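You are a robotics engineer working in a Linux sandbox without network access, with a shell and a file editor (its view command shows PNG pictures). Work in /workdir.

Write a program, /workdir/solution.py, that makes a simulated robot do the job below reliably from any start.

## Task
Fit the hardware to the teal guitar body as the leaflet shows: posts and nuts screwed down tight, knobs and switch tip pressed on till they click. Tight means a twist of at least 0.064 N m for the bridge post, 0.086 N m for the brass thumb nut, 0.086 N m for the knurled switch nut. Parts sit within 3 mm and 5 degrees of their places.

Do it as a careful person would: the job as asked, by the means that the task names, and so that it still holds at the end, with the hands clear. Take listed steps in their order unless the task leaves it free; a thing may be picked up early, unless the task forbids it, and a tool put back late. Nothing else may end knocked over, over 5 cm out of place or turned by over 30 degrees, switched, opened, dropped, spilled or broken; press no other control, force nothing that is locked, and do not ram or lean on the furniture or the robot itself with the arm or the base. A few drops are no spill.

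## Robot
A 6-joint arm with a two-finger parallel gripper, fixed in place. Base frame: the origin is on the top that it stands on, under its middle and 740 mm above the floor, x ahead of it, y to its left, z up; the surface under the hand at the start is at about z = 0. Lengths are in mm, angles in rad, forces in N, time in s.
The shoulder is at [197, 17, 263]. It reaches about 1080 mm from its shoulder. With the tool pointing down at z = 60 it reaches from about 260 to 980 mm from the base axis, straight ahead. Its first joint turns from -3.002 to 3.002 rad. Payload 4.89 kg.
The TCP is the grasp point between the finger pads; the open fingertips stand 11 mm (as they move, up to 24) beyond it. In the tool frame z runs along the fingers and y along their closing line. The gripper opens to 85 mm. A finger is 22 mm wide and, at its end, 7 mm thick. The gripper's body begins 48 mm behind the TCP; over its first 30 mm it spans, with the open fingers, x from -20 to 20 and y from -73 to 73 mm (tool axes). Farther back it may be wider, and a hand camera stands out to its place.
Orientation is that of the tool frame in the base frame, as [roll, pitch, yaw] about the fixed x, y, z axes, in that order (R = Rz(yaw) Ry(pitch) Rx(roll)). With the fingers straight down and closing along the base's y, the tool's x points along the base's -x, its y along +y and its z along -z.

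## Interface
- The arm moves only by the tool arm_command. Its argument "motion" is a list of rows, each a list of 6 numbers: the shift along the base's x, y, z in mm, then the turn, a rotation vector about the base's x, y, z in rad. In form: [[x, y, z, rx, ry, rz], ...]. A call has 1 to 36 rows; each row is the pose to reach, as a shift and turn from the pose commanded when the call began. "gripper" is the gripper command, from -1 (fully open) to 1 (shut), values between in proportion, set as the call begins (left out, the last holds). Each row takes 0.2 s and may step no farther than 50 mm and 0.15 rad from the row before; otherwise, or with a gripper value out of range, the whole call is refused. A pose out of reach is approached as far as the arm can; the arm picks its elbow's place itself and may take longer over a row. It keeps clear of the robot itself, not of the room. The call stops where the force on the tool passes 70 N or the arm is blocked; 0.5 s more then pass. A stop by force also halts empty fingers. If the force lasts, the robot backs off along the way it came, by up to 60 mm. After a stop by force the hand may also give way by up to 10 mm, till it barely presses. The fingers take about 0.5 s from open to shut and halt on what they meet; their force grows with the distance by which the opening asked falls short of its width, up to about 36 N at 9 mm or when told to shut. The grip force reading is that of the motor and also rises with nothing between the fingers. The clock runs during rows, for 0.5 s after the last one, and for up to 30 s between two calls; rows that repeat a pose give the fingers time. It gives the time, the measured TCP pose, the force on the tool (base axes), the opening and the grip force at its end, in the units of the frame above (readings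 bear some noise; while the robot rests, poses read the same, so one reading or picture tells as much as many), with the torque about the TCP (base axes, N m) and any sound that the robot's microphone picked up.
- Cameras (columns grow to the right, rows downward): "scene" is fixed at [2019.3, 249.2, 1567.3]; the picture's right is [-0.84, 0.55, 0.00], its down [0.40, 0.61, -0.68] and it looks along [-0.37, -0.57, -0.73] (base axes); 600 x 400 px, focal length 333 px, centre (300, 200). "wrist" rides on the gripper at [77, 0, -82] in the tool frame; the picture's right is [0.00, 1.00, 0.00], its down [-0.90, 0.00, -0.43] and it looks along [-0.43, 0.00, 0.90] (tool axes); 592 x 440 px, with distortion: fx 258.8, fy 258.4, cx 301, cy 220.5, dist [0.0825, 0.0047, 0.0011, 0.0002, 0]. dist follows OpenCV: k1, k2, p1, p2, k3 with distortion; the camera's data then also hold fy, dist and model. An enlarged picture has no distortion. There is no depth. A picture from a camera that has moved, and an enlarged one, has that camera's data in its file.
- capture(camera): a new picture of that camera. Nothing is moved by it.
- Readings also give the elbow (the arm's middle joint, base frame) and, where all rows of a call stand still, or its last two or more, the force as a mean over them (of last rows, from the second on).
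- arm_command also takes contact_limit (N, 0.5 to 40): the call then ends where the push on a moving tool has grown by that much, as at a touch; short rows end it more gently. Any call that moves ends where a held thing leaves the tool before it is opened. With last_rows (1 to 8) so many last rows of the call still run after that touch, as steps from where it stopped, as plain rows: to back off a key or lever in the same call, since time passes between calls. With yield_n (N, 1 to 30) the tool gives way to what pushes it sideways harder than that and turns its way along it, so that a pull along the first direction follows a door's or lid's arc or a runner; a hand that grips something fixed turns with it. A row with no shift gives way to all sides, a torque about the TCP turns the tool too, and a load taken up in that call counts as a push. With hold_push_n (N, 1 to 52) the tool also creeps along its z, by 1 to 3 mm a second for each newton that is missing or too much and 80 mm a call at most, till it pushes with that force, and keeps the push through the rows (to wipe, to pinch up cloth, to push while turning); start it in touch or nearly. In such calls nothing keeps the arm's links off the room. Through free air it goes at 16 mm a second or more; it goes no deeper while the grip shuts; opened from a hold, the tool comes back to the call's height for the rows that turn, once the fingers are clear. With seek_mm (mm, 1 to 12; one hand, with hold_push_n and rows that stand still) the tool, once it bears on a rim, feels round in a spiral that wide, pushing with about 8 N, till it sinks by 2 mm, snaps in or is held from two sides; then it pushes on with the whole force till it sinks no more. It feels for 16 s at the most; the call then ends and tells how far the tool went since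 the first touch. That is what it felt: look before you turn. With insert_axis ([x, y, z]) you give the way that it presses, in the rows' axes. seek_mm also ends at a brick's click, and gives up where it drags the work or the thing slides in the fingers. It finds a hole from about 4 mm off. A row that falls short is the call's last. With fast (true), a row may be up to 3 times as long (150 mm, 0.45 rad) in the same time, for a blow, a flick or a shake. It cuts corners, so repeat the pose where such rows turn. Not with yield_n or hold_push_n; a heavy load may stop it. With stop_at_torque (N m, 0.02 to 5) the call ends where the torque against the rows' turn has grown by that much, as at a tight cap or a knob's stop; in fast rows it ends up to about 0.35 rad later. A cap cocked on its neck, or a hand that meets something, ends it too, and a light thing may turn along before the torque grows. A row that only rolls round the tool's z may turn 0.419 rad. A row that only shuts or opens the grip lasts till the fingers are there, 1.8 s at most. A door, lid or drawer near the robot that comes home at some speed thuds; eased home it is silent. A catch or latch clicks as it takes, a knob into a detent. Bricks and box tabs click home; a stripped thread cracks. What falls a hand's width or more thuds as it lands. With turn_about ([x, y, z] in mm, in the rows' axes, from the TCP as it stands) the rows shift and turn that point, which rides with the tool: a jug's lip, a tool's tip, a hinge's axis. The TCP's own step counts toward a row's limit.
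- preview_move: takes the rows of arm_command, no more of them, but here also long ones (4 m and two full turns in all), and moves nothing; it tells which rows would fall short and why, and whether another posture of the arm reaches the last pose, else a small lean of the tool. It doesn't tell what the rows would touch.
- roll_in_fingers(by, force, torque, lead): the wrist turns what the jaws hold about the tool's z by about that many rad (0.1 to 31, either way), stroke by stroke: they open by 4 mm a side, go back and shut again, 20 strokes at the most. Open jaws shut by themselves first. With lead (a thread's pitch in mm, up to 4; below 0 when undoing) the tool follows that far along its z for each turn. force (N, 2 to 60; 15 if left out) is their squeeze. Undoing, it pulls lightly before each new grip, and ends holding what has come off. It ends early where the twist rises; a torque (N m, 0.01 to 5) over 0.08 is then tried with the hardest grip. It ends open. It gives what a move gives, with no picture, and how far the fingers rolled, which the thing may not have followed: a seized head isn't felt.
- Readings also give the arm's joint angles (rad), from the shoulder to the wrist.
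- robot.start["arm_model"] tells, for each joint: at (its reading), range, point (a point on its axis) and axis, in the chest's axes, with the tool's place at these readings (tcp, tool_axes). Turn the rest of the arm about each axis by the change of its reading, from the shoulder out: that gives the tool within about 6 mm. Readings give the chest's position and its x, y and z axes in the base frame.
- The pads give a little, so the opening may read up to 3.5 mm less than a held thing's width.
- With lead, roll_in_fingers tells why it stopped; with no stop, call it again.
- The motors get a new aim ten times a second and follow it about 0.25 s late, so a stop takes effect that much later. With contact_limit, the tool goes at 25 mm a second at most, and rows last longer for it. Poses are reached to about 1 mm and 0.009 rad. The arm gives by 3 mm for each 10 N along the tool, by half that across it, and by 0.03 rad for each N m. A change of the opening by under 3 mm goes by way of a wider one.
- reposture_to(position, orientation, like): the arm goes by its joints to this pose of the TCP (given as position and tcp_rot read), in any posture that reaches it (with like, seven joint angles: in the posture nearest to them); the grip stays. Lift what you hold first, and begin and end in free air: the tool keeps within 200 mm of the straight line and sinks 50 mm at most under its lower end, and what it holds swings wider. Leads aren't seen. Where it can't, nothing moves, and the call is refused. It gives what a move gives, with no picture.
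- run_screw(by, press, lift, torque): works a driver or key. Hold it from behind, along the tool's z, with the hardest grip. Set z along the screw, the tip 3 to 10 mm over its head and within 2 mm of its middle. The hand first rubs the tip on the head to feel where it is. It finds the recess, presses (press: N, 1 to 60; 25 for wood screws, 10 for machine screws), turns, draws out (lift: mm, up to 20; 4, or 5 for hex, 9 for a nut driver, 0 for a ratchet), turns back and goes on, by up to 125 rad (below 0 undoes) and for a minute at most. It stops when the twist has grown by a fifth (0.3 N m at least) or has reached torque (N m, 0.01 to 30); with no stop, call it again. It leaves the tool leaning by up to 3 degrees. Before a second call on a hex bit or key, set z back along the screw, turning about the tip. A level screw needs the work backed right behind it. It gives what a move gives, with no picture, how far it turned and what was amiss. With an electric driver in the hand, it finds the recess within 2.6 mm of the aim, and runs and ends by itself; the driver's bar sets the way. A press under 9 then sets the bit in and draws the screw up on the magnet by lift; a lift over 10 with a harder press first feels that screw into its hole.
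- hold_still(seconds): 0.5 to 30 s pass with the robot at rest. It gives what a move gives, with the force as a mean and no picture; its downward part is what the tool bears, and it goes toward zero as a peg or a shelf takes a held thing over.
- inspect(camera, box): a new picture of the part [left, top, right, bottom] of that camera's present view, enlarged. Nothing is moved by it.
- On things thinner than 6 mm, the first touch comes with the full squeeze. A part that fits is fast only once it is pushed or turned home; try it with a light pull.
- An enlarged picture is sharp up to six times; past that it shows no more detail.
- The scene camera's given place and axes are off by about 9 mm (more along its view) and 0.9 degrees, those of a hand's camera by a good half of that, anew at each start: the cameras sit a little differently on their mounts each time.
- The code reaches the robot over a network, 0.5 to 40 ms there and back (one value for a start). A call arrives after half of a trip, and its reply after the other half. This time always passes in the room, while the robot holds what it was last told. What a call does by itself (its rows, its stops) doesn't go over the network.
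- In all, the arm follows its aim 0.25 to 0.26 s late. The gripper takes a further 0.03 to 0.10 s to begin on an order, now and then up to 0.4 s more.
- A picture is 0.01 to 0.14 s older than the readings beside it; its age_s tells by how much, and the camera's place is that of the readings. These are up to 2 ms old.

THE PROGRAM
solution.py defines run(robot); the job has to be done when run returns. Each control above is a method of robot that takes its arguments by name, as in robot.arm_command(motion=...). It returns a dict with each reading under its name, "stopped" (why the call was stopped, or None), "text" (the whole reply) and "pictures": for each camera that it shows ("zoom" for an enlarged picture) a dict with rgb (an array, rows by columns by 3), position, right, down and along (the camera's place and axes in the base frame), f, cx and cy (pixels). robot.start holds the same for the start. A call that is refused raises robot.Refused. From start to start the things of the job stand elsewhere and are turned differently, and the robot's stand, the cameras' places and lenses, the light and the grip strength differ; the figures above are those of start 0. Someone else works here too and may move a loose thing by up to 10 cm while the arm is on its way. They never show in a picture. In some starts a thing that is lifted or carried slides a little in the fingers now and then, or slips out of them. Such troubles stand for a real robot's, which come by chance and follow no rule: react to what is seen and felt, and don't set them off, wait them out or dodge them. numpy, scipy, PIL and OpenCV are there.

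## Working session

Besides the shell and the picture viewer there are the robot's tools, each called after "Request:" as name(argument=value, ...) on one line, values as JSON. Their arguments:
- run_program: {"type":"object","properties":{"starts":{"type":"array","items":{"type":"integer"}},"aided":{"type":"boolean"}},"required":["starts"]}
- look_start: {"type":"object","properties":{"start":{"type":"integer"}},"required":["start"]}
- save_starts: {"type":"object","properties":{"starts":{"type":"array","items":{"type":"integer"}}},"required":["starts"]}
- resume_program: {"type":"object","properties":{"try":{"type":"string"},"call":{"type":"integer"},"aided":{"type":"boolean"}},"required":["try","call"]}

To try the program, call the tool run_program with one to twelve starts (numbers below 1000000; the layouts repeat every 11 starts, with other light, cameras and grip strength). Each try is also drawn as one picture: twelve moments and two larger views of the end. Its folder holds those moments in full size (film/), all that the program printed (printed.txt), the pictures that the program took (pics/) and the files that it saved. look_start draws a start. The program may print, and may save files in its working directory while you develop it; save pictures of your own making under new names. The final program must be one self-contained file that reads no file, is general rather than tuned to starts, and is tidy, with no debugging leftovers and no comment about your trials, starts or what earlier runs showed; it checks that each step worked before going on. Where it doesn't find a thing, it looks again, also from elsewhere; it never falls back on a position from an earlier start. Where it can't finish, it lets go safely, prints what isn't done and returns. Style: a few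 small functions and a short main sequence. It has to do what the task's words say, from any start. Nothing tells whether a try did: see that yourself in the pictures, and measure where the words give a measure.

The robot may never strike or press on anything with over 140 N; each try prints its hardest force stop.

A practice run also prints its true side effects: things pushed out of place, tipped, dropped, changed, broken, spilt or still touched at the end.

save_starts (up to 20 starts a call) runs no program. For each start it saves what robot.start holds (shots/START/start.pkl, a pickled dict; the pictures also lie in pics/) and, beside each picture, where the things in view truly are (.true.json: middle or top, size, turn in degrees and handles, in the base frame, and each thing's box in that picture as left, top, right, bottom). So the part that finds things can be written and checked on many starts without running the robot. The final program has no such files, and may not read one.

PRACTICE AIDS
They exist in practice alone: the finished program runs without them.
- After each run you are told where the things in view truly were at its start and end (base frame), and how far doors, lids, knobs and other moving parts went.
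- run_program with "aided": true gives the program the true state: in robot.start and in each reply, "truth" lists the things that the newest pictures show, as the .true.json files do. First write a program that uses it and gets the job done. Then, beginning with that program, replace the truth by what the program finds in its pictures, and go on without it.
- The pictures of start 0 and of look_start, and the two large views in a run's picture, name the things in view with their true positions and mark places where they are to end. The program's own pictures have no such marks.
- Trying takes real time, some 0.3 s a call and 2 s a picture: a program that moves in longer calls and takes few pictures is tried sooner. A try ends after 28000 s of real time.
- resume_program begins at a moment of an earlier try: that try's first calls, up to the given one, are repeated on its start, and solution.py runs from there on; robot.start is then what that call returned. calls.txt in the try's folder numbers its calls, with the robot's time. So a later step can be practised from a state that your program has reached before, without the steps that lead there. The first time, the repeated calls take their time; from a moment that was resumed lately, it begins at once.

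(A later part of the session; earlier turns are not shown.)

Request:
run_program(starts=[211,212,213,214,215,216,217,218,219,220,221])

```text
start 211: the program ran to its end; ended at 1547 s after 789 calls; force stops 0; side effects: none; picture: runs/037_start211/film.png
truly, at the start (base frame, mm): black pickup middle [435.0, -162.0, 11.0], turned 91.0 degrees; wide pickup ring middle [287.0, -148.0, 4.0], turned 95.0 degrees; slim white pickup middle [436.0, -97.0, 11.0], turned 78.0 degrees; silver pickup middle [450.0, -10.0, 11.0], turned 107.0 degrees; wide pickup ring middle [326.0, 19.0, 4.0], turned 107.0 degrees; saddle bridge middle [422.0, -677.0, 6.0], turned 72.0 degrees; tailpiece middle [394.0, -755.0, 6.0], turned 70.0 degrees; jack cup middle [426.0, -851.0, 13.0], turned 68.0 degrees; control knob middle [246.0, -690.0, 8.0], turned 103.0 degrees; control knob middle [300.0, -675.0, 8.0], turned 62.0 degrees; control knob middle [295.0, -732.0, 8.0], turned 55.0 degrees; control knob middle [348.0, -817.0, 8.0], turned 120.0 degrees; teal guitar body middle [312.0, -429.0, 35.0], turned 90.0 degrees; leaflet middle [-7.0, -422.0, 133.0], turned 77.0 degrees
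truly, at the end (base frame, mm): black pickup middle [312.0, -319.0, 43.0], turned 89.0 degrees; wide pickup ring middle [310.0, -429.0, 46.0], turned 90.0 degrees; slim white pickup middle [311.0, -374.0, 43.0], turned 90.0 degrees; slim pickup ring middle [312.0, -374.0, 46.0], turned 89.0 degrees; silver pickup middle [310.0, -428.0, 43.0], turned 90.0 degrees; wide pickup ring middle [312.0, -319.0, 46.0], turned 89.0 degrees; saddle bridge middle [310.0, -478.0, 56.0], turned 90.0 degrees; tailpiece middle [310.0, -524.0, 52.0], turned 90.0 degrees; jack cup middle [362.0, -593.0, 35.0], turned 22.0 degrees; switch disc middle [232.0, -292.0, 43.0], turned 91.0 degrees; bridge post middle [348.0, -478.0, 47.0], turned 114.0 degrees; bridge post middle [274.0, -478.0, 47.0], turned 114.0 degrees; brass thumb nut middle [351.0, -524.0, 63.0], turned 90.0 degrees; brass thumb nut middle [269.0, -524.0, 63.0], turned 91.0 degrees; control knob middle [414.0, -565.0, 53.0], turned 103.0 degrees; control knob middle [428.0, -513.0, 53.0], turned 86.0 degrees
bridge post: fitted
bridge post: fitted
tailpiece: fitted
brass thumb nut: fitted
brass thumb nut: fitted
jack cup: fitted
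saddle bridge: fitted
switch disc: fitted
switch nut: fitted
silver pickup: fitted
slim white pickup: fitted
black pickup: fitted
wide pickup ring: fitted
slim pickup ring: fitted
wide pickup ring: fitted
switch tip: fitted
control knob: fitted
control knob: fitted
control knob: fitted
control knob: fitted
All parts are fitted

start 212: the program ran to its end; ended at 1528 s after 777 calls; force stops 0; side effects: none; picture: runs/037_start212/film.png
truly, at the start (base frame, mm): black pickup middle [424.0, -172.0, 11.0], turned 107.0 degrees; wide pickup ring middle [323.0, -150.0, 3.0], turned 93.0 degrees; slim white pickup middle [408.0, -83.0, 11.0], turned 82.0 degrees; slim pickup ring middle [308.0, -68.0, 3.0], turned 101.0 degrees; silver pickup middle [427.0, 7.0, 11.0], turned 67.0 degrees; wide pickup ring middle [314.0, 8.0, 3.0], turned 77.0 degrees; tailpiece middle [393.0, -736.0, 6.0], turned 79.0 degrees; switch parts holder middle [191.0, -80.0, 12.0], turned 117.0 degrees
truly, at the end (base frame, mm): black pickup middle [310.0, -318.0, 43.0], turned 90.0 degrees; wide pickup ring middle [311.0, -318.0, 45.0], turned 90.0 degrees; slim white pickup middle [310.0, -373.0, 43.0], turned 90.0 degrees; slim pickup ring middle [310.0, -373.0, 45.0], turned 90.0 degrees; silver pickup middle [310.0, -428.0, 43.0], turned -90.0 degrees; wide pickup ring middle [310.0, -427.0, 45.0], turned 90.0 degrees; saddle bridge middle [310.0, -478.0, 56.0], turned 90.0 degrees; tailpiece middle [310.0, -524.0, 52.0], turned 90.0 degrees; jack cup middle [362.0, -592.0, 34.0], turned 102.0 degrees; switch disc middle [230.0, -292.0, 43.0], turned 134.0 degrees; bridge post middle [347.0, -478.0, 47.0], turned 114.0 degrees; bridge post middle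 [273.0, -478.0, 47.0], turned 114.0 degrees; brass thumb nut middle [351.0, -524.0, 63.0], turned 94.0 degrees; brass thumb nut middle [269.0, -524.0, 63.0], turned 94.0 degrees; control knob middle [428.0, -512.0, 53.0], turned 67.0 degrees; control knob middle [416.0, -460.0, 54.0], turned 121.0 degrees
bridge post: fitted
bridge post: fitted
tailpiece: fitted
brass thumb nut: fitted
brass thumb nut: fitted
jack cup: fitted
saddle bridge: fitted
switch disc: fitted
switch nut: fitted
silver pickup: fitted
slim white pickup: fitted
black pickup: fitted
wide pickup ring: fitted
slim pickup ring: fitted
wide pickup ring: fitted
switch tip: fitted
control knob: fitted
control knob: fitted
control knob: fitted
control knob: fitted
All parts are fitted

start 213: the program ran to its end; ended at 1754 s after 840 calls; force stops 0; side effects: none; picture: runs/037_start213/film.png
truly, at the start (base frame, mm): black pickup middle [199.0, 404.0, 11.0], turned -172.0 degrees; wide pickup ring middle [226.0, 281.0, 4.0], turned -179.0 degrees; slim white pickup middle [130.0, 392.0, 11.0], turned -169.0 degrees; slim pickup ring middle [119.0, 288.0, 4.0], turned 178.0 degrees; silver pickup middle [50.0, 389.0, 11.0], turned -163.0 degrees; wide pickup ring middle [42.0, 267.0, 4.0], turned -176.0 degrees; saddle bridge middle [744.0, 350.0, 6.0], turned -180.0 degrees; tailpiece middle [806.0, 346.0, 6.0], turned 168.0 degrees; switch disc middle [181.0, 157.0, 21.0], turned -175.0 degrees; bridge post middle [647.0, 55.0, 19.0], turned -177.0 degrees; control knob middle [727.0, 270.0, 8.0], turned -174.0 degrees; control knob middle [808.0, 196.0, 8.0], turned 162.0 degrees; control knob middle [870.0, 208.0, 8.0], turned 173.0 degrees; knurled switch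 nut middle [133.0, 152.0, 16.0], turned -175.0 degrees; teal guitar body middle [479.0, 262.0, 35.0], turned 180.0 degrees; switch parts holder middle [139.0, 153.0, 12.0], turned -175.0 degrees
truly, at the end (base frame, mm): black pickup middle [369.0, 260.0, 43.0], turned 180.0 degrees; wide pickup ring middle [480.0, 260.0, 46.0], turned 180.0 degrees; slim white pickup middle [424.0, 260.0, 43.0], turned 0.0 degrees; slim pickup ring middle [424.0, 260.0, 46.0], turned 179.0 degrees; silver pickup middle [479.0, 260.0, 43.0], turned 180.0 degrees; wide pickup ring middle [369.0, 261.0, 46.0], turned 180.0 degrees; saddle bridge middle [529.0, 260.0, 56.0], turned -180.0 degrees; tailpiece middle [576.0, 260.0, 52.0], turned 180.0 degrees; switch disc middle [343.0, 181.0, 43.0], turned -165.0 degrees; bridge post middle [529.0, 223.0, 47.0], turned -130.0 degrees; bridge post middle [529.0, 297.0, 47.0], turned -178.0 degrees; brass thumb nut middle [575.0, 300.0, 63.0], turned -133.0 degrees; brass thumb nut middle [575.0, 218.0, 63.0], turned 169.0 degrees; control knob middle [615.0, 363.0, 53.0], turned 157.0 degrees; control knob middle [464.0, 342.0, 53.0], turned -154.0 degrees; control knob middle [564.0, 377.0, 53.0], turned 163.0 degrees
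bridge post: fitted
bridge post: fitted
tailpiece: fitted
brass thumb nut: fitted
brass thumb nut: fitted
jack cup: fitted
saddle bridge: fitted
switch disc: fitted
switch nut: fitted
silver pickup: it slipped out of the fingers, trying again
silver pickup: fitted
slim white pickup: it is not where it was expected, trying again
slim white pickup: it had to be stood up first, trying again
slim white pickup: fitted
black pickup: fitted
wide pickup ring: fitted
slim pickup ring: fitted
wide pickup ring: fitted
switch tip: fitted
control knob: fitted
control knob: fitted
control knob: fitted
control knob: fitted
All parts are fitted

start 214: the program ran to its end; ended at 1832 s after 963 calls; force stops 0; side effects: none; picture: runs/037_start214/film.png
truly, at the start (base frame, mm): black pickup middle [442.0, -141.0, 11.0], turned 88.0 degrees; wide pickup ring middle [341.0, -180.0, 3.0], turned 95.0 degrees; slim white pickup middle [427.0, -67.0, 11.0], turned 109.0 degrees; slim pickup ring middle [302.0, -93.0, 3.0], turned 88.0 degrees; silver pickup middle [430.0, 0.0, 11.0], turned 96.0 degrees; wide pickup ring middle [310.0, -24.0, 3.0], turned 99.0 degrees; saddle bridge middle [419.0, -669.0, 6.0], turned 99.0 degrees; tailpiece middle [425.0, -730.0, 6.0], turned 92.0 degrees; switch disc middle [200.0, -135.0, 21.0], turned 95.0 degrees; bridge post middle [126.0, -733.0, 19.0], turned 76.0 degrees; bridge post middle [138.0, -693.0, 19.0], turned 80.0 degrees; brass thumb nut middle [112.0, -773.0, 21.0], turned 73.0 degrees; brass thumb nut middle [100.0, -813.0, 21.0], turned 72.0 degrees; control knob middle [235.0, -702.0, 8.0], turned 76.0 degrees; control knob middle [312.0, -731.0, 8.0], turned 63.0 degrees; control knob middle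 [357.0, -795.0, 8.0], turned 66.0 degrees
truly, at the end (base frame, mm): black pickup middle [311.0, -319.0, 43.0], turned 90.0 degrees; wide pickup ring middle [311.0, -428.0, 45.0], turned 90.0 degrees; slim white pickup middle [310.0, -374.0, 43.0], turned -90.0 degrees; slim pickup ring middle [310.0, -374.0, 45.0], turned 90.0 degrees; silver pickup middle [311.0, -429.0, 43.0], turned 90.0 degrees; wide pickup ring middle [311.0, -318.0, 45.0], turned 90.0 degrees; saddle bridge middle [311.0, -480.0, 56.0], turned 90.0 degrees; tailpiece middle [311.0, -525.0, 52.0], turned 90.0 degrees; jack cup middle [363.0, -593.0, 34.0], turned 78.0 degrees; switch disc middle [231.0, -293.0, 43.0], turned 109.0 degrees; bridge post middle [347.0, -479.0, 47.0], turned 76.0 degrees; bridge post middle [273.0, -479.0, 47.0], turned 80.0 degrees; brass thumb nut middle [269.0, -525.0, 63.0], turned 57.0 degrees; brass thumb nut middle [351.0, -525.0, 63.0], turned 41.0 degrees; control knob middle [428.0, -513.0, 53.0], turned 76.0 degrees; control knob middle [416.0, -461.0, 53.0], turned 63.0 degrees
bridge post: fitted
bridge post: fitted
tailpiece: fitted
brass thumb nut: fitted
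brass thumb nut: it slipped out of the fingers, trying again
brass thumb nut: fitted
jack cup: fitted
saddle bridge: it did not go onto its mate, trying again
saddle bridge: fitted
switch disc: fitted
switch nut: fitted
silver pickup: fitted
slim white pickup: it slipped out of the fingers, trying again
slim white pickup: it had to be stood up first, trying again
slim white pickup: fitted
black pickup: fitted
wide pickup ring: fitted
slim pickup ring: fitted
wide pickup ring: fitted
switch tip: fitted
control knob: fitted
control knob: fitted
control knob: fitted
control knob: fitted
All parts are fitted

start 215: the program ran to its end; ended at 1618 s after 799 calls; force stops 0; side effects: none; picture: runs/037_start215/film.png
truly, at the start (base frame, mm): black pickup middle [451.0, -165.0, 11.0], turned 103.0 degrees; wide pickup ring middle [315.0, -178.0, 4.0], turned 80.0 degrees; slim white pickup middle [433.0, -105.0, 11.0], turned 81.0 degrees; slim pickup ring middle [313.0, -102.0, 4.0], turned 113.0 degrees; silver pickup middle [410.0, -11.0, 11.0], turned 101.0 degrees; wide pickup ring middle [293.0, -22.0, 4.0], turned 92.0 degrees; teal guitar body middle [312.0, -429.0, 35.0], turned 90.0 degrees; switch parts holder middle [186.0, -77.0, 12.0], turned 74.0 degrees
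truly, at the end (base frame, mm): black pickup middle [311.0, -317.0, 43.0], turned 90.0 degrees; wide pickup ring middle [311.0, -317.0, 46.0], turned 90.0 degrees; slim white pickup middle [311.0, -373.0, 43.0], turned 90.0 degrees; slim pickup ring middle [311.0, -372.0, 46.0], turned 90.0 degrees; silver pickup middle [310.0, -427.0, 43.0], turned 90.0 degrees; wide pickup ring middle [311.0, -427.0, 46.0], turned 89.0 degrees; saddle bridge middle [310.0, -478.0, 56.0], turned 90.0 degrees; tailpiece middle [309.0, -524.0, 52.0], turned 90.0 degrees; jack cup middle [361.0, -592.0, 35.0], turned 94.0 degrees; switch disc middle [231.0, -291.0, 43.0], turned 75.0 degrees; bridge post middle [347.0, -478.0, 47.0], turned 77.0 degrees; bridge post middle [273.0, -477.0, 47.0], turned 77.0 degrees; brass thumb nut middle [269.0, -523.0, 63.0], turned 57.0 degrees; brass thumb nut middle [351.0, -524.0, 63.0], turned 58.0 degrees; control knob middle [392.0, -413.0, 53.0], turned 86.0 degrees; control knob middle [416.0, -460.0, 53.0], turned 92.0 degrees
bridge post: fitted
bridge post: fitted
tailpiece: fitted
brass thumb nut: it did not screw down tight, trying again
brass thumb nut: fitted
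brass thumb nut: fitted
jack cup: fitted
saddle bridge: fitted
switch disc: fitted
switch nut: fitted
silver pickup: the fingers met something on their way down, trying again
silver pickup: fitted
slim white pickup: fitted
black pickup: fitted
wide pickup ring: fitted
slim pickup ring: fitted
wide pickup ring: fitted
switch tip: fitted
control knob: fitted
control knob: fitted
control knob: fitted
control knob: fitted
All parts are fitted

start 216: the program ran to its end; ended at 1540 s after 848 calls; force stops 0; side effects: none; picture: runs/037_start216/film.png
truly, at the start (base frame, mm): black pickup middle [432.0, -172.0, 11.0], turned 93.0 degrees; wide pickup ring middle [304.0, -157.0, 4.0], turned 105.0 degrees; slim white pickup middle [421.0, -95.0, 11.0], turned 57.0 degrees; slim pickup ring middle [301.0, -89.0, 4.0], turned 85.0 degrees; silver pickup middle [446.0, 13.0, 11.0], turned 79.0 degrees; wide pickup ring middle [334.0, 6.0, 4.0], turned 104.0 degrees; saddle bridge middle [435.0, -683.0, 6.0], turned 89.0 degrees; tailpiece middle [393.0, -723.0, 6.0], turned 89.0 degrees; jack cup middle [443.0, -855.0, 13.0], turned 120.0 degrees; control knob middle [340.0, -667.0, 8.0], turned 106.0 degrees; control knob middle [296.0, -739.0, 8.0], turned 79.0 degrees; control knob middle [289.0, -801.0, 8.0], turned 108.0 degrees; teal guitar body middle [312.0, -429.0, 35.0], turned 90.0 degrees
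truly, at the end (base frame, mm): black pickup middle [311.0, -317.0, 43.0], turned 90.0 degrees; wide pickup ring middle [310.0, -428.0, 46.0], turned 90.0 degrees; slim white pickup middle [310.0, -372.0, 43.0], turned -91.0 degrees; slim pickup ring middle [310.0, -372.0, 46.0], turned 88.0 degrees; silver pickup middle [310.0, -427.0, 43.0], turned 90.0 degrees; wide pickup ring middle [311.0, -316.0, 46.0], turned 89.0 degrees; saddle bridge middle [311.0, -477.0, 56.0], turned 90.0 degrees; tailpiece middle [309.0, -523.0, 52.0], turned 90.0 degrees; switch disc middle [231.0, -290.0, 43.0], turned 94.0 degrees; bridge post middle [273.0, -477.0, 47.0], turned 96.0 degrees; bridge post middle [347.0, -477.0, 47.0], turned 96.0 degrees; brass thumb nut middle [269.0, -523.0, 63.0], turned 81.0 degrees; brass thumb nut middle [351.0, -523.0, 63.0], turned 80.0 degrees; control knob middle [393.0, -412.0, 53.0], turned 77.0 degrees; control knob middle [428.0, -511.0, 53.0], turned 107.0 degrees; control knob middle [416.0, -459.0, 53.0], turned 77.0 degrees
bridge post: fitted
bridge post: fitted
tailpiece: fitted
brass thumb nut: fitted
brass thumb nut: fitted
jack cup: fitted
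saddle bridge: fitted
switch disc: fitted
switch nut: fitted
silver pickup: fitted
slim white pickup: fitted
black pickup: fitted
wide pickup ring: fitted
slim pickup ring: fitted
wide pickup ring: fitted
switch tip: fitted
control knob: fitted
control knob: fitted
control knob: fitted
control knob: fitted
All parts are fitted

start 217: the program ran to its end; ended at 2219 s after 1075 calls; force stops 2, the hardest at 70 N; side effects: none; picture: runs/037_start217/film.png
truly, at the start (base frame, mm): black pickup middle [227.0, 377.0, 11.0], turned -164.0 degrees; wide pickup ring middle [198.0, 267.0, 4.0], turned 172.0 degrees; slim white pickup middle [124.0, 388.0, 11.0], turned -154.0 degrees; slim pickup ring middle [140.0, 260.0, 4.0], turned -180.0 degrees; silver pickup middle [42.0, 387.0, 11.0], turned -148.0 degrees; wide pickup ring middle [65.0, 268.0, 4.0], turned -142.0 degrees; saddle bridge middle [724.0, 394.0, 6.0], turned -173.0 degrees; tailpiece middle [790.0, 364.0, 6.0], turned 164.0 degrees; switch disc middle [193.0, 170.0, 21.0], turned -178.0 degrees; bridge post middle [752.0, 129.0, 19.0], turned 165.0 degrees; control knob middle [720.0, 285.0, 8.0], turned 170.0 degrees; control knob middle [726.0, 218.0, 8.0], turned -178.0 degrees; knurled switch nut middle [145.0, 168.0, 16.0], turned -178.0 degrees; switch tip middle [103.0, 166.0, 21.0], turned -178.0 degrees; switch parts holder middle [151.0, 168.0, 12.0], turned -178.0 degrees; teal guitar body middle [479.0, 262.0, 35.0], turned -180.0 degrees
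truly, at the end (base frame, mm): black pickup middle [227.0, 377.0, 11.0], turned -164.0 degrees; wide pickup ring middle [198.0, 267.0, 4.0], turned 172.0 degrees; slim white pickup middle [124.0, 388.0, 11.0], turned -154.0 degrees; slim pickup ring middle [140.0, 260.0, 4.0], turned -180.0 degrees; silver pickup middle [42.0, 387.0, 11.0], turned -148.0 degrees; wide pickup ring middle [65.0, 268.0, 4.0], turned -142.0 degrees; saddle bridge middle [520.0, 259.0, 56.0], turned 178.0 degrees; tailpiece middle [566.0, 258.0, 52.0], turned 178.0 degrees; switch disc middle [331.0, 185.0, 43.0], turned 56.0 degrees; bridge post middle [518.0, 222.0, 47.0], turned 164.0 degrees; knurled switch nut middle [331.0, 185.0, 48.0], turned 153.0 degrees; teal guitar body middle [468.0, 263.0, 35.0], turned 178.0 degrees; switch parts holder middle [151.0, 168.0, 12.0], turned -178.0 degrees; leaflet middle [388.0, -63.0, 133.0], turned 162.0 degrees
bridge post: fitted
bridge post: fitted
tailpiece: fitted
brass thumb nut: fitted
brass thumb nut: fitted
jack cup: fitted
saddle bridge: fitted
switch disc: fitted
switch nut: it did not screw down tight, trying again
switch nut: it binds, trying again
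switch nut: it binds, trying again
switch nut: it binds, trying again
switch nut: it binds, trying again
switch nut: it binds, trying again
switch nut: it binds, trying again
switch nut: it binds, trying again
switch nut: it binds, trying again
switch nut: it binds, trying again
switch nut: it binds, trying again
switch nut: it binds, trying again
switch nut: could not be fitted
switch nut: it binds, trying again
switch nut: it binds, trying again
switch nut: it binds, trying again
switch nut: it binds, trying again
switch nut: it binds, trying again
switch nut: it binds, trying again
switch nut: it binds, trying again
switch nut: it binds, trying again
switch nut: it binds, trying again
switch nut: it binds, trying again
switch nut: it binds, trying again
switch nut: it binds, trying again
switch nut: could not be fitted
Stopped: a step could not be finished
Not fitted: switch nut, silver pickup, slim white pickup, black pickup, wide pickup ring, slim pickup ring, wide pickup ring, switch tip, control knob, control knob, control knob, control knob

start 218: the program ran to its end; ended at 1484 s after 761 calls; force stops 0; side effects: none; picture: runs/037_start218/film.png
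truly, at the start (base frame, mm): black pickup middle [418.0, -177.0, 11.0], turned 80.0 degrees; wide pickup ring middle [310.0, -162.0, 4.0], turned 90.0 degrees; slim white pickup middle [455.0, -79.0, 11.0], turned 75.0 degrees; slim pickup ring middle [343.0, -100.0, 4.0], turned 87.0 degrees; silver pickup middle [411.0, -20.0, 11.0], turned 97.0 degrees; wide pickup ring middle [310.0, -18.0, 4.0], turned 90.0 degrees; saddle bridge middle [443.0, -684.0, 6.0], turned 79.0 degrees; tailpiece middle [424.0, -734.0, 6.0], turned 92.0 degrees; control knob middle [323.0, -689.0, 8.0], turned 66.0 degrees; teal guitar body middle [312.0, -429.0, 35.0], turned 90.0 degrees
truly, at the end (base frame, mm): black pickup middle [310.0, -317.0, 43.0], turned 90.0 degrees; wide pickup ring middle [311.0, -427.0, 46.0], turned 90.0 degrees; slim white pickup middle [311.0, -372.0, 43.0], turned 90.0 degrees; slim pickup ring middle [311.0, -371.0, 46.0], turned 90.0 degrees; silver pickup middle [311.0, -427.0, 43.0], turned 90.0 degrees; wide pickup ring middle [310.0, -317.0, 46.0], turned 90.0 degrees; saddle bridge middle [311.0, -477.0, 56.0], turned 90.0 degrees; tailpiece middle [311.0, -523.0, 52.0], turned 90.0 degrees; jack cup middle [363.0, -591.0, 35.0], turned 105.0 degrees; switch disc middle [230.0, -292.0, 43.0], turned 125.0 degrees; bridge post middle [274.0, -478.0, 47.0], turned 85.0 degrees; bridge post middle [348.0, -478.0, 47.0], turned 83.0 degrees; brass thumb nut middle [270.0, -524.0, 63.0], turned 64.0 degrees; brass thumb nut middle [352.0, -524.0, 63.0], turned 58.0 degrees; control knob middle [393.0, -412.0, 53.0], turned 67.0 degrees; control knob middle [429.0, -511.0, 54.0], turned 102.0 degrees
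bridge post: fitted
bridge post: fitted
tailpiece: fitted
brass thumb nut: fitted
brass thumb nut: fitted
jack cup: fitted
saddle bridge: fitted
switch disc: fitted
switch nut: fitted
silver pickup: fitted
slim white pickup: fitted
black pickup: fitted
wide pickup ring: fitted
slim pickup ring: fitted
wide pickup ring: fitted
switch tip: fitted
control knob: fitted
control knob: fitted
control knob: fitted
control knob: fitted
All parts are fitted

start 219: the program ran to its end; ended at 1907 s after 1026 calls; force stops 0; side effects: none; picture: runs/037_start219/film.png
truly, at the start (base frame, mm): black pickup middle [446.0, -185.0, 11.0], turned 82.0 degrees; wide pickup ring middle [301.0, -181.0, 4.0], turned 96.0 degrees; slim white pickup middle [454.0, -67.0, 11.0], turned 104.0 degrees; slim pickup ring middle [293.0, -76.0, 4.0], turned 68.0 degrees; silver pickup middle [447.0, 8.0, 11.0], turned 76.0 degrees; wide pickup ring middle [309.0, 9.0, 4.0], turned 90.0 degrees; saddle bridge middle [408.0, -665.0, 6.0], turned 89.0 degrees; tailpiece middle [390.0, -740.0, 6.0], turned 88.0 degrees; jack cup middle [367.0, -816.0, 13.0], turned 65.0 degrees; control knob middle [247.0, -667.0, 8.0], turned 86.0 degrees; control knob middle [369.0, -701.0, 8.0], turned 90.0 degrees; teal guitar body middle [312.0, -429.0, 35.0], turned 90.0 degrees; leaflet middle [-6.0, -438.0, 133.0], turned 80.0 degrees
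truly, at the end (base frame, mm): black pickup middle [311.0, -317.0, 43.0], turned 90.0 degrees; wide pickup ring middle [311.0, -318.0, 46.0], turned 90.0 degrees; slim white pickup middle [312.0, -372.0, 43.0], turned 90.0 degrees; slim pickup ring middle [312.0, -372.0, 46.0], turned 90.0 degrees; silver pickup middle [310.0, -428.0, 43.0], turned 90.0 degrees; wide pickup ring middle [311.0, -428.0, 46.0], turned 90.0 degrees; saddle bridge middle [310.0, -477.0, 56.0], turned 90.0 degrees; tailpiece middle [309.0, -523.0, 52.0], turned 90.0 degrees; jack cup middle [362.0, -592.0, 35.0], turned 68.0 degrees; switch disc middle [232.0, -291.0, 43.0], turned 110.0 degrees; bridge post middle [347.0, -478.0, 47.0], turned 84.0 degrees; bridge post middle [273.0, -478.0, 47.0], turned 83.0 degrees; brass thumb nut middle [269.0, -524.0, 63.0], turned 64.0 degrees; brass thumb nut middle [351.0, -524.0, 63.0], turned 67.0 degrees; control knob middle [428.0, -512.0, 53.0], turned 90.0 degrees; control knob middle [393.0, -413.0, 53.0], turned -139.0 degrees
bridge post: fitted
bridge post: fitted
tailpiece: fitted
brass thumb nut: fitted
brass thumb nut: fitted
jack cup: fitted
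saddle bridge: fitted
switch disc: fitted
switch nut: fitted
silver pickup: fitted
slim white pickup: fitted
black pickup: fitted
wide pickup ring: fitted
slim pickup ring: fitted
wide pickup ring: fitted
switch tip: fitted
control knob: fitted
control knob: it slipped out of the fingers, trying again
control knob: fitted
control knob: fitted
control knob: the fingers did not close on it, trying again
control knob: it had to be stood up first, trying again
control knob: it had to be stood up first, trying again
control knob: fitted
All parts are fitted

start 220: the program ran to its end; ended at 1647 s after 848 calls; force stops 0; side effects: none; picture: runs/037_start220/film.png
truly, at the start (base frame, mm): black pickup middle [426.0, -169.0, 11.0], turned 95.0 degrees; wide pickup ring middle [313.0, -147.0, 4.0], turned 88.0 degrees; slim white pickup middle [452.0, -58.0, 11.0], turned 97.0 degrees; slim pickup ring middle [341.0, -82.0, 4.0], turned 97.0 degrees; silver pickup middle [425.0, 6.0, 11.0], turned 87.0 degrees; wide pickup ring middle [296.0, -17.0, 4.0], turned 82.0 degrees; saddle bridge middle [423.0, -689.0, 6.0], turned 98.0 degrees; tailpiece middle [397.0, -754.0, 6.0], turned 71.0 degrees; jack cup middle [465.0, -813.0, 13.0], turned 116.0 degrees; switch disc middle [190.0, -116.0, 21.0], turned 86.0 degrees; control knob middle [304.0, -681.0, 8.0], turned 89.0 degrees; knurled switch nut middle [193.0, -68.0, 16.0], turned 86.0 degrees; teal guitar body middle [312.0, -429.0, 35.0], turned 90.0 degrees; leaflet middle [19.0, -475.0, 133.0], turned 74.0 degrees; switch parts holder middle [193.0, -74.0, 12.0], turned 86.0 degrees
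truly, at the end (base frame, mm): black pickup middle [310.0, -319.0, 43.0], turned 90.0 degrees; wide pickup ring middle [310.0, -319.0, 46.0], turned 90.0 degrees; slim white pickup middle [309.0, -374.0, 43.0], turned 89.0 degrees; slim pickup ring middle [310.0, -374.0, 46.0], turned 89.0 degrees; silver pickup middle [310.0, -429.0, 43.0], turned 90.0 degrees; wide pickup ring middle [310.0, -429.0, 46.0], turned 90.0 degrees; saddle bridge middle [311.0, -479.0, 56.0], turned 89.0 degrees; tailpiece middle [309.0, -524.0, 52.0], turned 90.0 degrees; jack cup middle [362.0, -593.0, 35.0], turned 118.0 degrees; switch disc middle [230.0, -293.0, 43.0], turned 85.0 degrees; bridge post middle [347.0, -479.0, 47.0], turned 100.0 degrees; bridge post middle [273.0, -479.0, 47.0], turned 100.0 degrees; brass thumb nut middle [269.0, -525.0, 63.0], turned 86.0 degrees; brass thumb nut middle [351.0, -525.0, 63.0], turned 84.0 degrees; control knob middle [428.0, -513.0, 53.0], turned 89.0 degrees; control knob middle [392.0, -414.0, 53.0], turned 108.0 degrees
bridge post: fitted
bridge post: fitted
tailpiece: fitted
brass thumb nut: fitted
brass thumb nut: fitted
jack cup: fitted
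saddle bridge: it did not go onto its mate, trying again
saddle bridge: it slipped out of the fingers, trying again
saddle bridge: fitted
switch disc: fitted
switch nut: fitted
silver pickup: fitted
slim white pickup: fitted
black pickup: fitted
wide pickup ring: fitted
slim pickup ring: fitted
wide pickup ring: fitted
switch tip: fitted
control knob: fitted
control knob: fitted
control knob: fitted
control knob: fitted
All parts are fitted

start 221: the program ran to its end; ended at 1609 s after 852 calls; force stops 0; side effects: none; picture: runs/037_start221/film.png
truly, at the start (base frame, mm): black pickup middle [450.0, -164.0, 11.0], turned 98.0 degrees; wide pickup ring middle [279.0, -172.0, 4.0], turned 76.0 degrees; slim white pickup middle [455.0, -115.0, 11.0], turned 88.0 degrees; slim pickup ring middle [309.0, -81.0, 4.0], turned 92.0 degrees; silver pickup middle [438.0, 11.0, 11.0], turned 108.0 degrees; wide pickup ring middle [292.0, 0.0, 4.0], turned 121.0 degrees; saddle bridge middle [389.0, -696.0, 6.0], turned 111.0 degrees; tailpiece middle [404.0, -746.0, 6.0], turned 93.0 degrees; bridge post middle [126.0, -752.0, 19.0], turned 66.0 degrees; bridge post middle [141.0, -712.0, 19.0], turned 66.0 degrees; brass thumb nut middle [113.0, -792.0, 21.0], turned 70.0 degrees; control knob middle [261.0, -702.0, 8.0], turned 54.0 degrees; control knob middle [208.0, -673.0, 8.0], turned 117.0 degrees; control knob middle [237.0, -833.0, 8.0], turned 79.0 degrees; leaflet middle [17.0, -483.0, 133.0], turned 97.0 degrees; post holder middle [120.0, -771.0, 11.0], turned 71.0 degrees
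truly, at the end (base frame, mm): black pickup middle [310.0, -318.0, 43.0], turned 90.0 degrees; wide pickup ring middle [310.0, -429.0, 46.0], turned 90.0 degrees; slim white pickup middle [310.0, -374.0, 43.0], turned 90.0 degrees; slim pickup ring middle [311.0, -373.0, 46.0], turned 90.0 degrees; silver pickup middle [311.0, -428.0, 43.0], turned 90.0 degrees; wide pickup ring middle [311.0, -318.0, 46.0], turned 90.0 degrees; saddle bridge middle [310.0, -478.0, 56.0], turned 90.0 degrees; tailpiece middle [309.0, -525.0, 52.0], turned 90.0 degrees; jack cup middle [362.0, -592.0, 35.0], turned 66.0 degrees; switch disc middle [230.0, -292.0, 43.0], turned 90.0 degrees; bridge post middle [273.0, -478.0, 47.0], turned 68.0 degrees; bridge post middle [347.0, -478.0, 47.0], turned 67.0 degrees; brass thumb nut middle [269.0, -524.0, 63.0], turned 81.0 degrees; brass thumb nut middle [351.0, -524.0, 63.0], turned 159.0 degrees; control knob middle [416.0, -461.0, 53.0], turned 53.0 degrees; control knob middle [392.0, -413.0, 53.0], turned 117.0 degrees
bridge post: fitted
bridge post: fitted
tailpiece: fitted
brass thumb nut: fitted
brass thumb nut: fitted
jack cup: fitted
saddle bridge: fitted
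switch disc: fitted
switch nut: fitted
silver pickup: fitted
slim white pickup: fitted
black pickup: fitted
wide pickup ring: it is not where it was expected, trying again
wide pickup ring: fitted
slim pickup ring: fitted
wide pickup ring: fitted
switch tip: fitted
control knob: fitted
control knob: fitted
control knob: fitted
control knob: fitted
All parts are fitted
```

```bash
cd /workdir && ls runs/037_start217 && grep -n -i "stop\|force" runs/037_start217/calls.txt | head -40; wc -l runs/037_start217/calls.txt; head -c 1500 runs/037_start217/calls.txt
```

```text
calls.txt
film
film.png
pics
printed.txt
solution.py
1075 runs/037_start217/calls.txt
1 1.7 s arm_command
2 1.8 s preview_move
3 5.5 s arm_command
4 5.5 s inspect
5 6.4 s preview_move
6 8.7 s arm_command
7 8.7 s inspect
8 11.0 s preview_move
9 14.1 s arm_command
10 14.1 s inspect
11 15.0 s preview_move
12 17.7 s arm_command
13 17.8 s inspect
14 18.6 s preview_move
15 23.1 s arm_command
16 23.2 s inspect
17 24.1 s preview_move
18 27.6 s arm_command
19 27.6 s inspect
20 28.6 s preview_move
21 34.1 s arm_command
22 38.0 s arm_command
23 38.0 s inspect
24 39.0 s preview_move
25 42.3 s arm_command
26 42.3 s inspect
27 43.3 s preview_move
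28 47.4 s arm_command
29 47.4 s inspect
30 49.7 s arm_command
31 49.7 s preview_move
32 49.8 s preview_move
33 49.8 s preview_move
34 49.8 s preview_move
35 49.8 s preview_move
36 49.9 s preview_move
37 49.9 s preview_move
38 49.9 s preview_move
39 50.0 s preview_move
40 53.1 s arm_command
41 53.1 s inspect
42 58.5 s preview_move
43 61.2 s arm_command
44 61.2 s inspect
45 65.9 s preview_move
46 71.5 s arm_command
47 73.0 s arm_command
48 73.0 s inspect
49 76.9 s preview_move
50 79.2 s arm_command
51 79.2 s inspect
52 81.8 s preview_move
53 87.3 s arm_command
54 88.7 s arm_command
55 88.7 s inspect
56 89.1 s preview_move
57 92.0 s arm_command
58 92.1 s inspect
59 92.3 s preview_move
60 97.9 s arm_command
61 100.8 s arm_command
62 100.8 s inspect
63 101.1 s preview_move
64 101.1 s preview_move
65 101.1 s preview_move
66 101.2 s preview_move
67 101.2 s preview_move
68 101.2 s preview_move
69 101.3 s preview_move
70 101.3 s preview_mov
```

View /workdir/runs/037_start217/film.png

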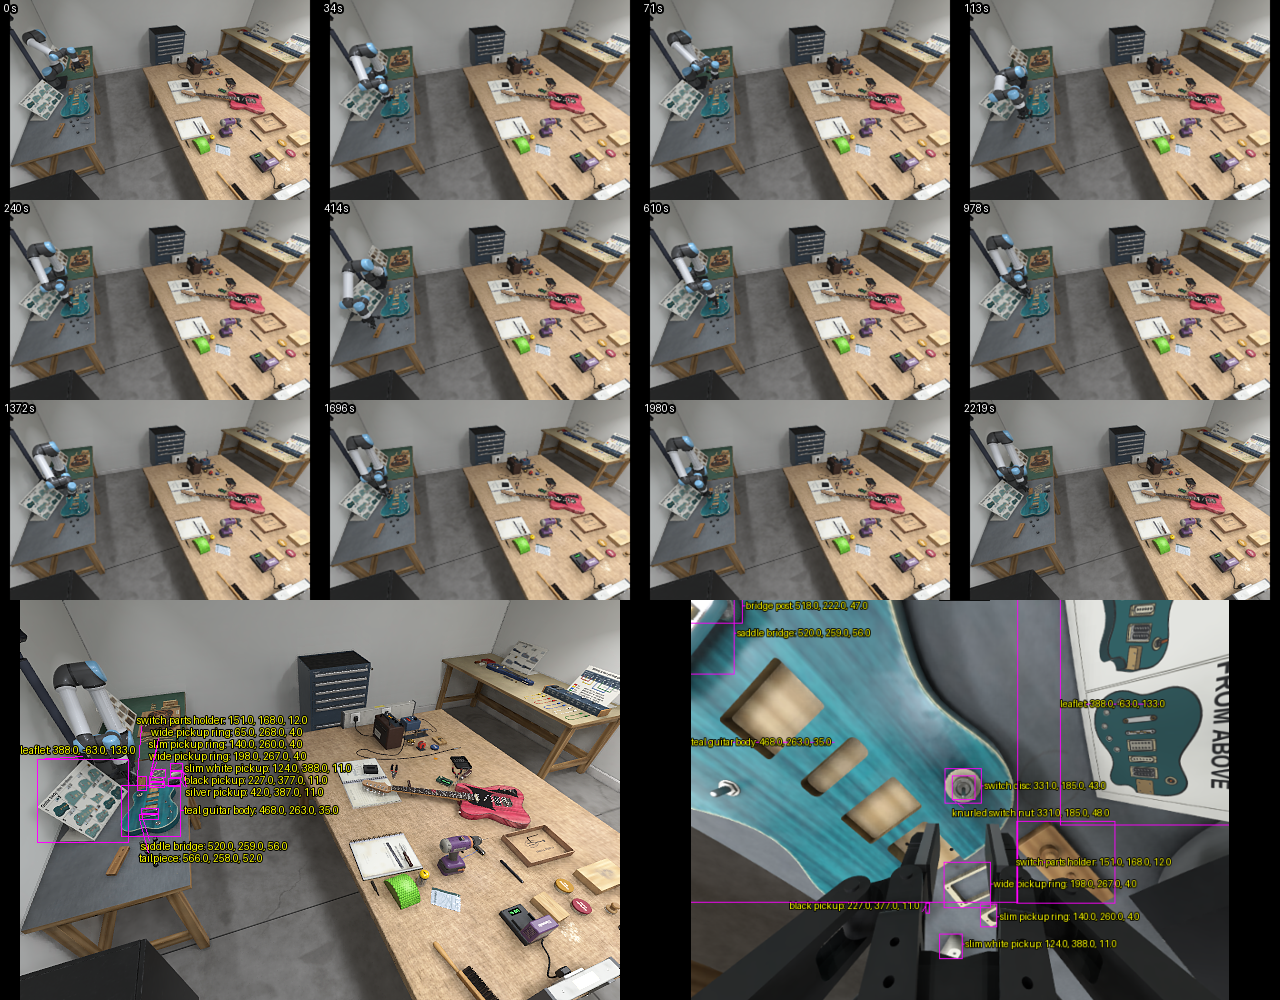

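```bash
cd /workdir && cat src/g_place.py
```

```text
# ---------------------------------------------------------------- fitting

TWIST = 0.15    # N m to which posts and nuts are tightened


@dataclass(eq=False)
class Seat:
    kind: Kind
    at: tuple           # in the body's frame
    entry: float        # height of the part's underside when it meets its mate
    rests: float        # when it has gone as far as it goes freely
    home: float         # and in the end
    lead: float = 0.0   # pitch of its thread
    clicks: bool = False
    loose: bool = False     # whether nothing holds the part down in the end

    def pose(self, z, turn=0.0):
        return frame((*self.at, z), np.pi / 2 + turn)

    def bears(self, pose):
        """Whether a part at this pose, in the body's frame, sits on it."""
        square = pose[2, 2] > 0.996 and (self.kind.round or abs(wrap(yaw_of(pose) - np.pi / 2, np.pi)) < 0.05)
        return square and norm(pose[:2, 3] - self.at) < 2.2 and pose[2, 3] < self.rests + 2


STEPS = [
    [Seat(POST, at, 44, 37.2, 32, lead=1.25) for at in BUSHINGS],
    [Seat(TAILPIECE, (-46, 0), 64, 46, 46)],
    [Seat(THUMB_NUT, at, 64, 64, 58, lead=1.0) for at in STUDS],
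    [Seat(JACK_CUP, JACK, TOP, 22, 22, loose=True), Seat(BRIDGE, (0, 0), 62, 50, 50, loose=True)],
    [Seat(DISC, SWITCH, 52, TOP, TOP)],
    [Seat(SWITCH_NUT, SWITCH, 52, 50.4, 44, lead=1.0)],
    [Seat(kind, at, TOP, 32, 32, loose=True) for kind, at in zip(PICKUPS, CAVITIES)],
    [Seat(kind, at, 54, TOP, TOP, loose=True) for kind, at in zip((WIDE_RING, SLIM_RING, WIDE_RING), CAVITIES)],
    [Seat(TIP, SWITCH, 68.7, 62, 59, clicks=True), *(Seat(KNOB, at, 56.2, 48, 45, clicks=True) for at in POTS)],
]
SEATS = [seat for step in STEPS for seat in step]


def in_hand(arm, kind, held):
    """The pose in the hand of a part that is held upright. It may have slid along the pads."""
    pose = arm.pose @ held
    shot = arm.shoot(carry(pose, (0, 0, kind.face)), 1.35 * max(kind.size) + 15)
    seen, share = fit(shot, kind.edges, pose, kind.free, 1.0)
    print('  in hand',shot.idx,held[:3,3],change_of(inv(pose)@seen),round(share,2),arm.width)  # dev
    if share < 0.6 or norm(seen[:3, 3] - pose[:3, 3]) > 0.35:
        slides = [fit(shot, kind.edges, pose @ frame((x, 0, z)), (X, Z), 1.5, 5.0)
                  for x, z in product(range(-6, 7, 2), range(-8, 3, 2))]
        seen, share = max(slides, key=lambda slide: slide[1] - 0.02 * norm(slide[0][:3, 3] - pose[:3, 3]))
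        print('  SLID',change_of(inv(pose)@seen),round(share,2))  # dev
    if share < 0.35:
        raise Trouble("it has turned in the fingers")
    return inv(arm.pose) @ seen


def line_up(arm, bench, seat, held):
    """Bring a held part over its seat and measure both. Returns the part's pose in the hand, and the hand's pose
    at which the part would stand on the table under its seat."""
    places = [bench.body @ seat.pose(seat.rests, turn) for turn in seat.kind.turns]
    place = inv(bench.body) @ bring(arm, bench, seat.kind, held, places, 18 + 28 * tilt_of(inv(held)))
    shot = arm.shoot(carry(bench.body, (*seat.at, TOP)), 220)
    shot.hide(carry(arm.pose @ held, seat.kind.hull))
    if not bench.sight(shot):
        bench.relocate()
    place = bring(arm, bench, seat.kind, held, [bench.body @ place])
    held = in_hand(arm, seat.kind, held)
    return held, raised(place, -seat.rests) @ inv(held)


def insert(arm, bench, seat, held):
    """Let a held part down onto its mate, as far as it goes or as the fingers have room. A long part gets one try
    to a grip, since a push on its end turns it in the fingers."""
    for attempt in range(4 if seat.kind.round else 1):
        held, hand = line_up(arm, bench, seat, held)
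        above = arm.pose[2, 3] - hand[2, 3]
        lowest = max(seat.rests - 1.5, TOP + 1.5 - carry(inv(held), np.vstack(finger_hulls(arm.width)))[:, 2].min())
        enough = max(seat.rests, lowest) + np.clip(0.4 * (seat.entry - max(seat.rests, lowest)), 1.5, 3.5)

        def tell(tag):  # dev
            p=inv(hand@held)@arm.pose@held; print('  ',tag,p[:3,3],round(np.degrees(yaw_of(p)),2),round(arm.push,1),arm.width,(arm.stopped or '')[:20],'enough',round(enough,1))  # dev
        arm.move(raised(hand, above))
        arm.settle(raised(hand, seat.entry + 2), 3)
        tell('above')  # dev
        touch = lowest + arm.sink(raised(hand, lowest), 10, 1.2)
        if touch > enough and attempt:
            tell('STUCK')  # dev
            arm.feel(12)
        tell('sunk')  # dev
        *aside, height = arm.pose[:3, 3] - hand[:3, 3]
        felt = seat.entry - seat.rests > 4 and abs(touch - height - seat.entry + seat.rests) < 1.2
        if height < enough and norm(aside) < 2.5 or felt:
            return
        print('  STUCK')  # dev
        ease_off(arm, above + 6 - height)
    raise Trouble("it did not go onto its mate")


def deliver(arm, bench, seat, thing):
    """Take a loose part to its seat. The thing's pose follows it, also through a mishap."""
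    held = take(arm, bench, thing, grips(thing))
    try:
        if bench.floor(thing):
            ease_off(arm, 12)
        withdraw(arm)
        if arm.load != seat.kind.size[1] or held[2, 2] < (0.25 if seat.kind in (POST, TIP) else 0.56):
            raise Trouble("it had to be stood up first")
        insert(arm, bench, seat, held)
    except Trouble:
        if arm.load:
            set_down(arm, bench, thing, held, righted(seat.kind, held))
        raise
    finally:
        thing.pose = arm.pose @ held
    thing.pose = bench.body @ seat.pose(seat.rests)


def screw_down(arm, bench, seat, thing):
    """Turn a part that sits on its thread till it is tight. The hand has to stand straight over it for that."""
    kind = seat.kind
    straight = carry(thing.pose, (0, 0, kind.grip + finger_reach(kind.size[1])))
    if not arm.load or arm.pose[2, 2] < 0.999 or norm(arm.pose[:3, 3] - straight) > 2:
        print('  regrip',arm.pose[:3,3]-straight)  # dev
        let_go(arm)
        take(arm, bench, thing, upright_grips(thing, [0]))
    arm.load = 0.0
    for _ in range(int((seat.rests - seat.home) / seat.lead * 2 * np.pi / 20 + 1.5)):
        arm.note(arm.robot.roll_in_fingers(by=20, force=20, torque=TWIST, lead=seat.lead))
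        left = arm.pose[2, 3] - straight[2] + (inv(bench.body) @ thing.pose)[2, 3] - seat.home
        print('  rolled',arm.reply['fingers rolled'],(arm.pose[:3,3]-straight)[:2],round(left,1),arm.stopped)  # dev
        if arm.stopped:
            break
    if "torque asked for" not in (arm.stopped or "") or left > 3:
        raise Trouble("it did not screw down tight")


def press_home(arm, bench, seat):
    """Press a part that sits on its shaft till it clicks: in the grip, or else on its top with the fingertips."""
    if arm.load and not arm.clicked:
        arm.sink(raised(arm.aim, seat.home - seat.rests - 4), 15, 0.7)
    if arm.clicked:
        return
    print('  PRESS on top')  # dev
    let_go(arm)
    tops = [bench.body @ seat.pose(seat.home + seat.kind.size[2] + finger_reach(0), turn) for turn in seat.kind.turns]
    for top in sorted(tops, key=lambda top: awkwardness(arm, bench, top)):
        if arm.travel(raised(top, 15), top):
            arm.grip(0)
            left = arm.sink(raised(top, -8), 28, 0.7) - 8
            print('  pressed',round(left,1),arm.push)  # dev
            if arm.clicked or abs(left) < 1:
                return
            break
    raise Trouble("it did not click")


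def finish(arm, bench, seat, thing):
    """Fasten a part that sits on its seat, let go, and make sure that it is home."""
    if seat.lead:
        screw_down(arm, bench, seat, thing)
    if seat.clicks:
        press_home(arm, bench, seat)
    if arm.load and not seat.clicks:
        let_go(arm)
        thing.pose = measure(arm, thing, 4)
        if not seat.bears(inv(bench.body) @ thing.pose):
            raise Trouble("it is not home")
    else:
        let_go(arm)
    bench.mount(Thing(seat.kind, seat.pose(seat.home) if seat.kind.round else inv(bench.body) @ thing.pose))


def free(arm, bench, thing):
    """Move a fallen part to a freer place if the fingers have failed on it where it lies."""
    tries, fallen = bench.tries(thing), abs(thing.bottom - bench.floor(thing)) < 3.5
    if tries in (2, 4) and thing.pose[2, 2] < 0.55 and spanned(thing.kind) and thing.kind.drums:
        carry_clear(arm, bench, thing)
    elif tries in (3, 5) and fallen:
        push_clear(arm, bench, thing)
    else:
        return
    raise Trouble("it had to be moved to a freer place")


def install(arm, bench, seat, thing=None):
    """Fit one part. After a mishap, go on from wherever it has come to lie. Returns whether it is fitted."""
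    for _ in range(12):
        try:
            thing = bench.find(seat, thing)
            if not thing:
                break
            if not seat.bears(inv(bench.body) @ thing.pose):
                free(arm, bench, thing)
                deliver(arm, bench, seat, thing)
            finish(arm, bench, seat, thing)
            print(f"{seat.kind.name}: fitted")
            return True
        except Trouble as trouble:
            print(f"{seat.kind.name}: {trouble}, trying again")
            print('  TROUBLE at',arm.reply['clock'],arm.pose[:3,3],thing and thing.middle)  # dev
            with suppress(Trouble):
                let_go(arm, HOVER)
    print(f"{seat.kind.name}: {'could not be fitted' if thing else 'not found'}")
    return False


def still_home(arm, bench, seat):
    """Whether a part that was fitted still shows on its seat, if need be after the body is found anew."""
    for again in (False, True):
        if again:
            bench.relocate()
        shot = arm.look(carry(bench.body, (*seat.at, TOP)), 215, 200, (0, 1.5, -1.5))
        thing = shot and locate(shot, Thing(seat.kind, bench.body @ seat.pose(seat.home)), 4, 4)
        print('  still',seat.kind.name,shot.idx,round(thing.merit,2),(inv(bench.body)@thing.pose)[:2,3]-seat.at,round(np.degrees(yaw_of(inv(bench.body)@thing.pose)),1))  # dev
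        if thing and thing.merit > 0.95 and seat.bears(inv(bench.body) @ thing.pose):
            return True
    return False


def assemble(arm, bench, undone):
    """Take the leaflet's steps in order. A part that fails gets another turn after the others of its step.
    In the end, those that merely lie on their seats are checked once more."""
    for step in STEPS:
        for seat in step * 2:
            if seat in undone and install(arm, bench, seat):
                undone.remove(seat)
        if set(step) & set(undone):
            raise Trouble("a step could not be finished")
    arm.grip(85)
    for seat in SEATS:
        if seat.loose and not still_home(arm, bench, seat):
            print(f"{seat.kind.name}: it is no longer on its seat")
            undone.append(seat)
            bench.unmount(seat)
            if install(arm, bench, seat, Thing(seat.kind, bench.body @ seat.pose(seat.home))):
                undone.remove(seat)


def run(robot):
    arm, undone = Arm(robot), list(SEATS)
    try:
        body = find_body(arm)
        arm.rear = body[:3, 1]
        arm.leaflet = find_leaflet(arm, body)
        print('leaflet',(inv(body)@arm.leaflet.pose@inv(LEAN))[:2,3],round(np.degrees(yaw_of(inv(body)@arm.leaflet.pose@inv(LEAN)))),arm.leaflet.merit)  # dev
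        bench = Bench(arm, calibrate(arm, body), [seat.kind for seat in SEATS])
        print('body',bench.body[:3,3],np.degrees(yaw_of(bench.body)))  # dev
        assemble(arm, bench, undone)
        _last_look(arm, bench)  # dev
    except (Trouble, robot.Refused) as trouble:
        print(f"Stopped: {trouble}")
    with suppress(Trouble, robot.Refused):
        arm.lift(max(CRUISE - arm.pose[2, 3], 10), 30)
    print(f"Not fitted: {', '.join(seat.kind.name for seat in undone)}" if undone else "All parts are fitted")
```

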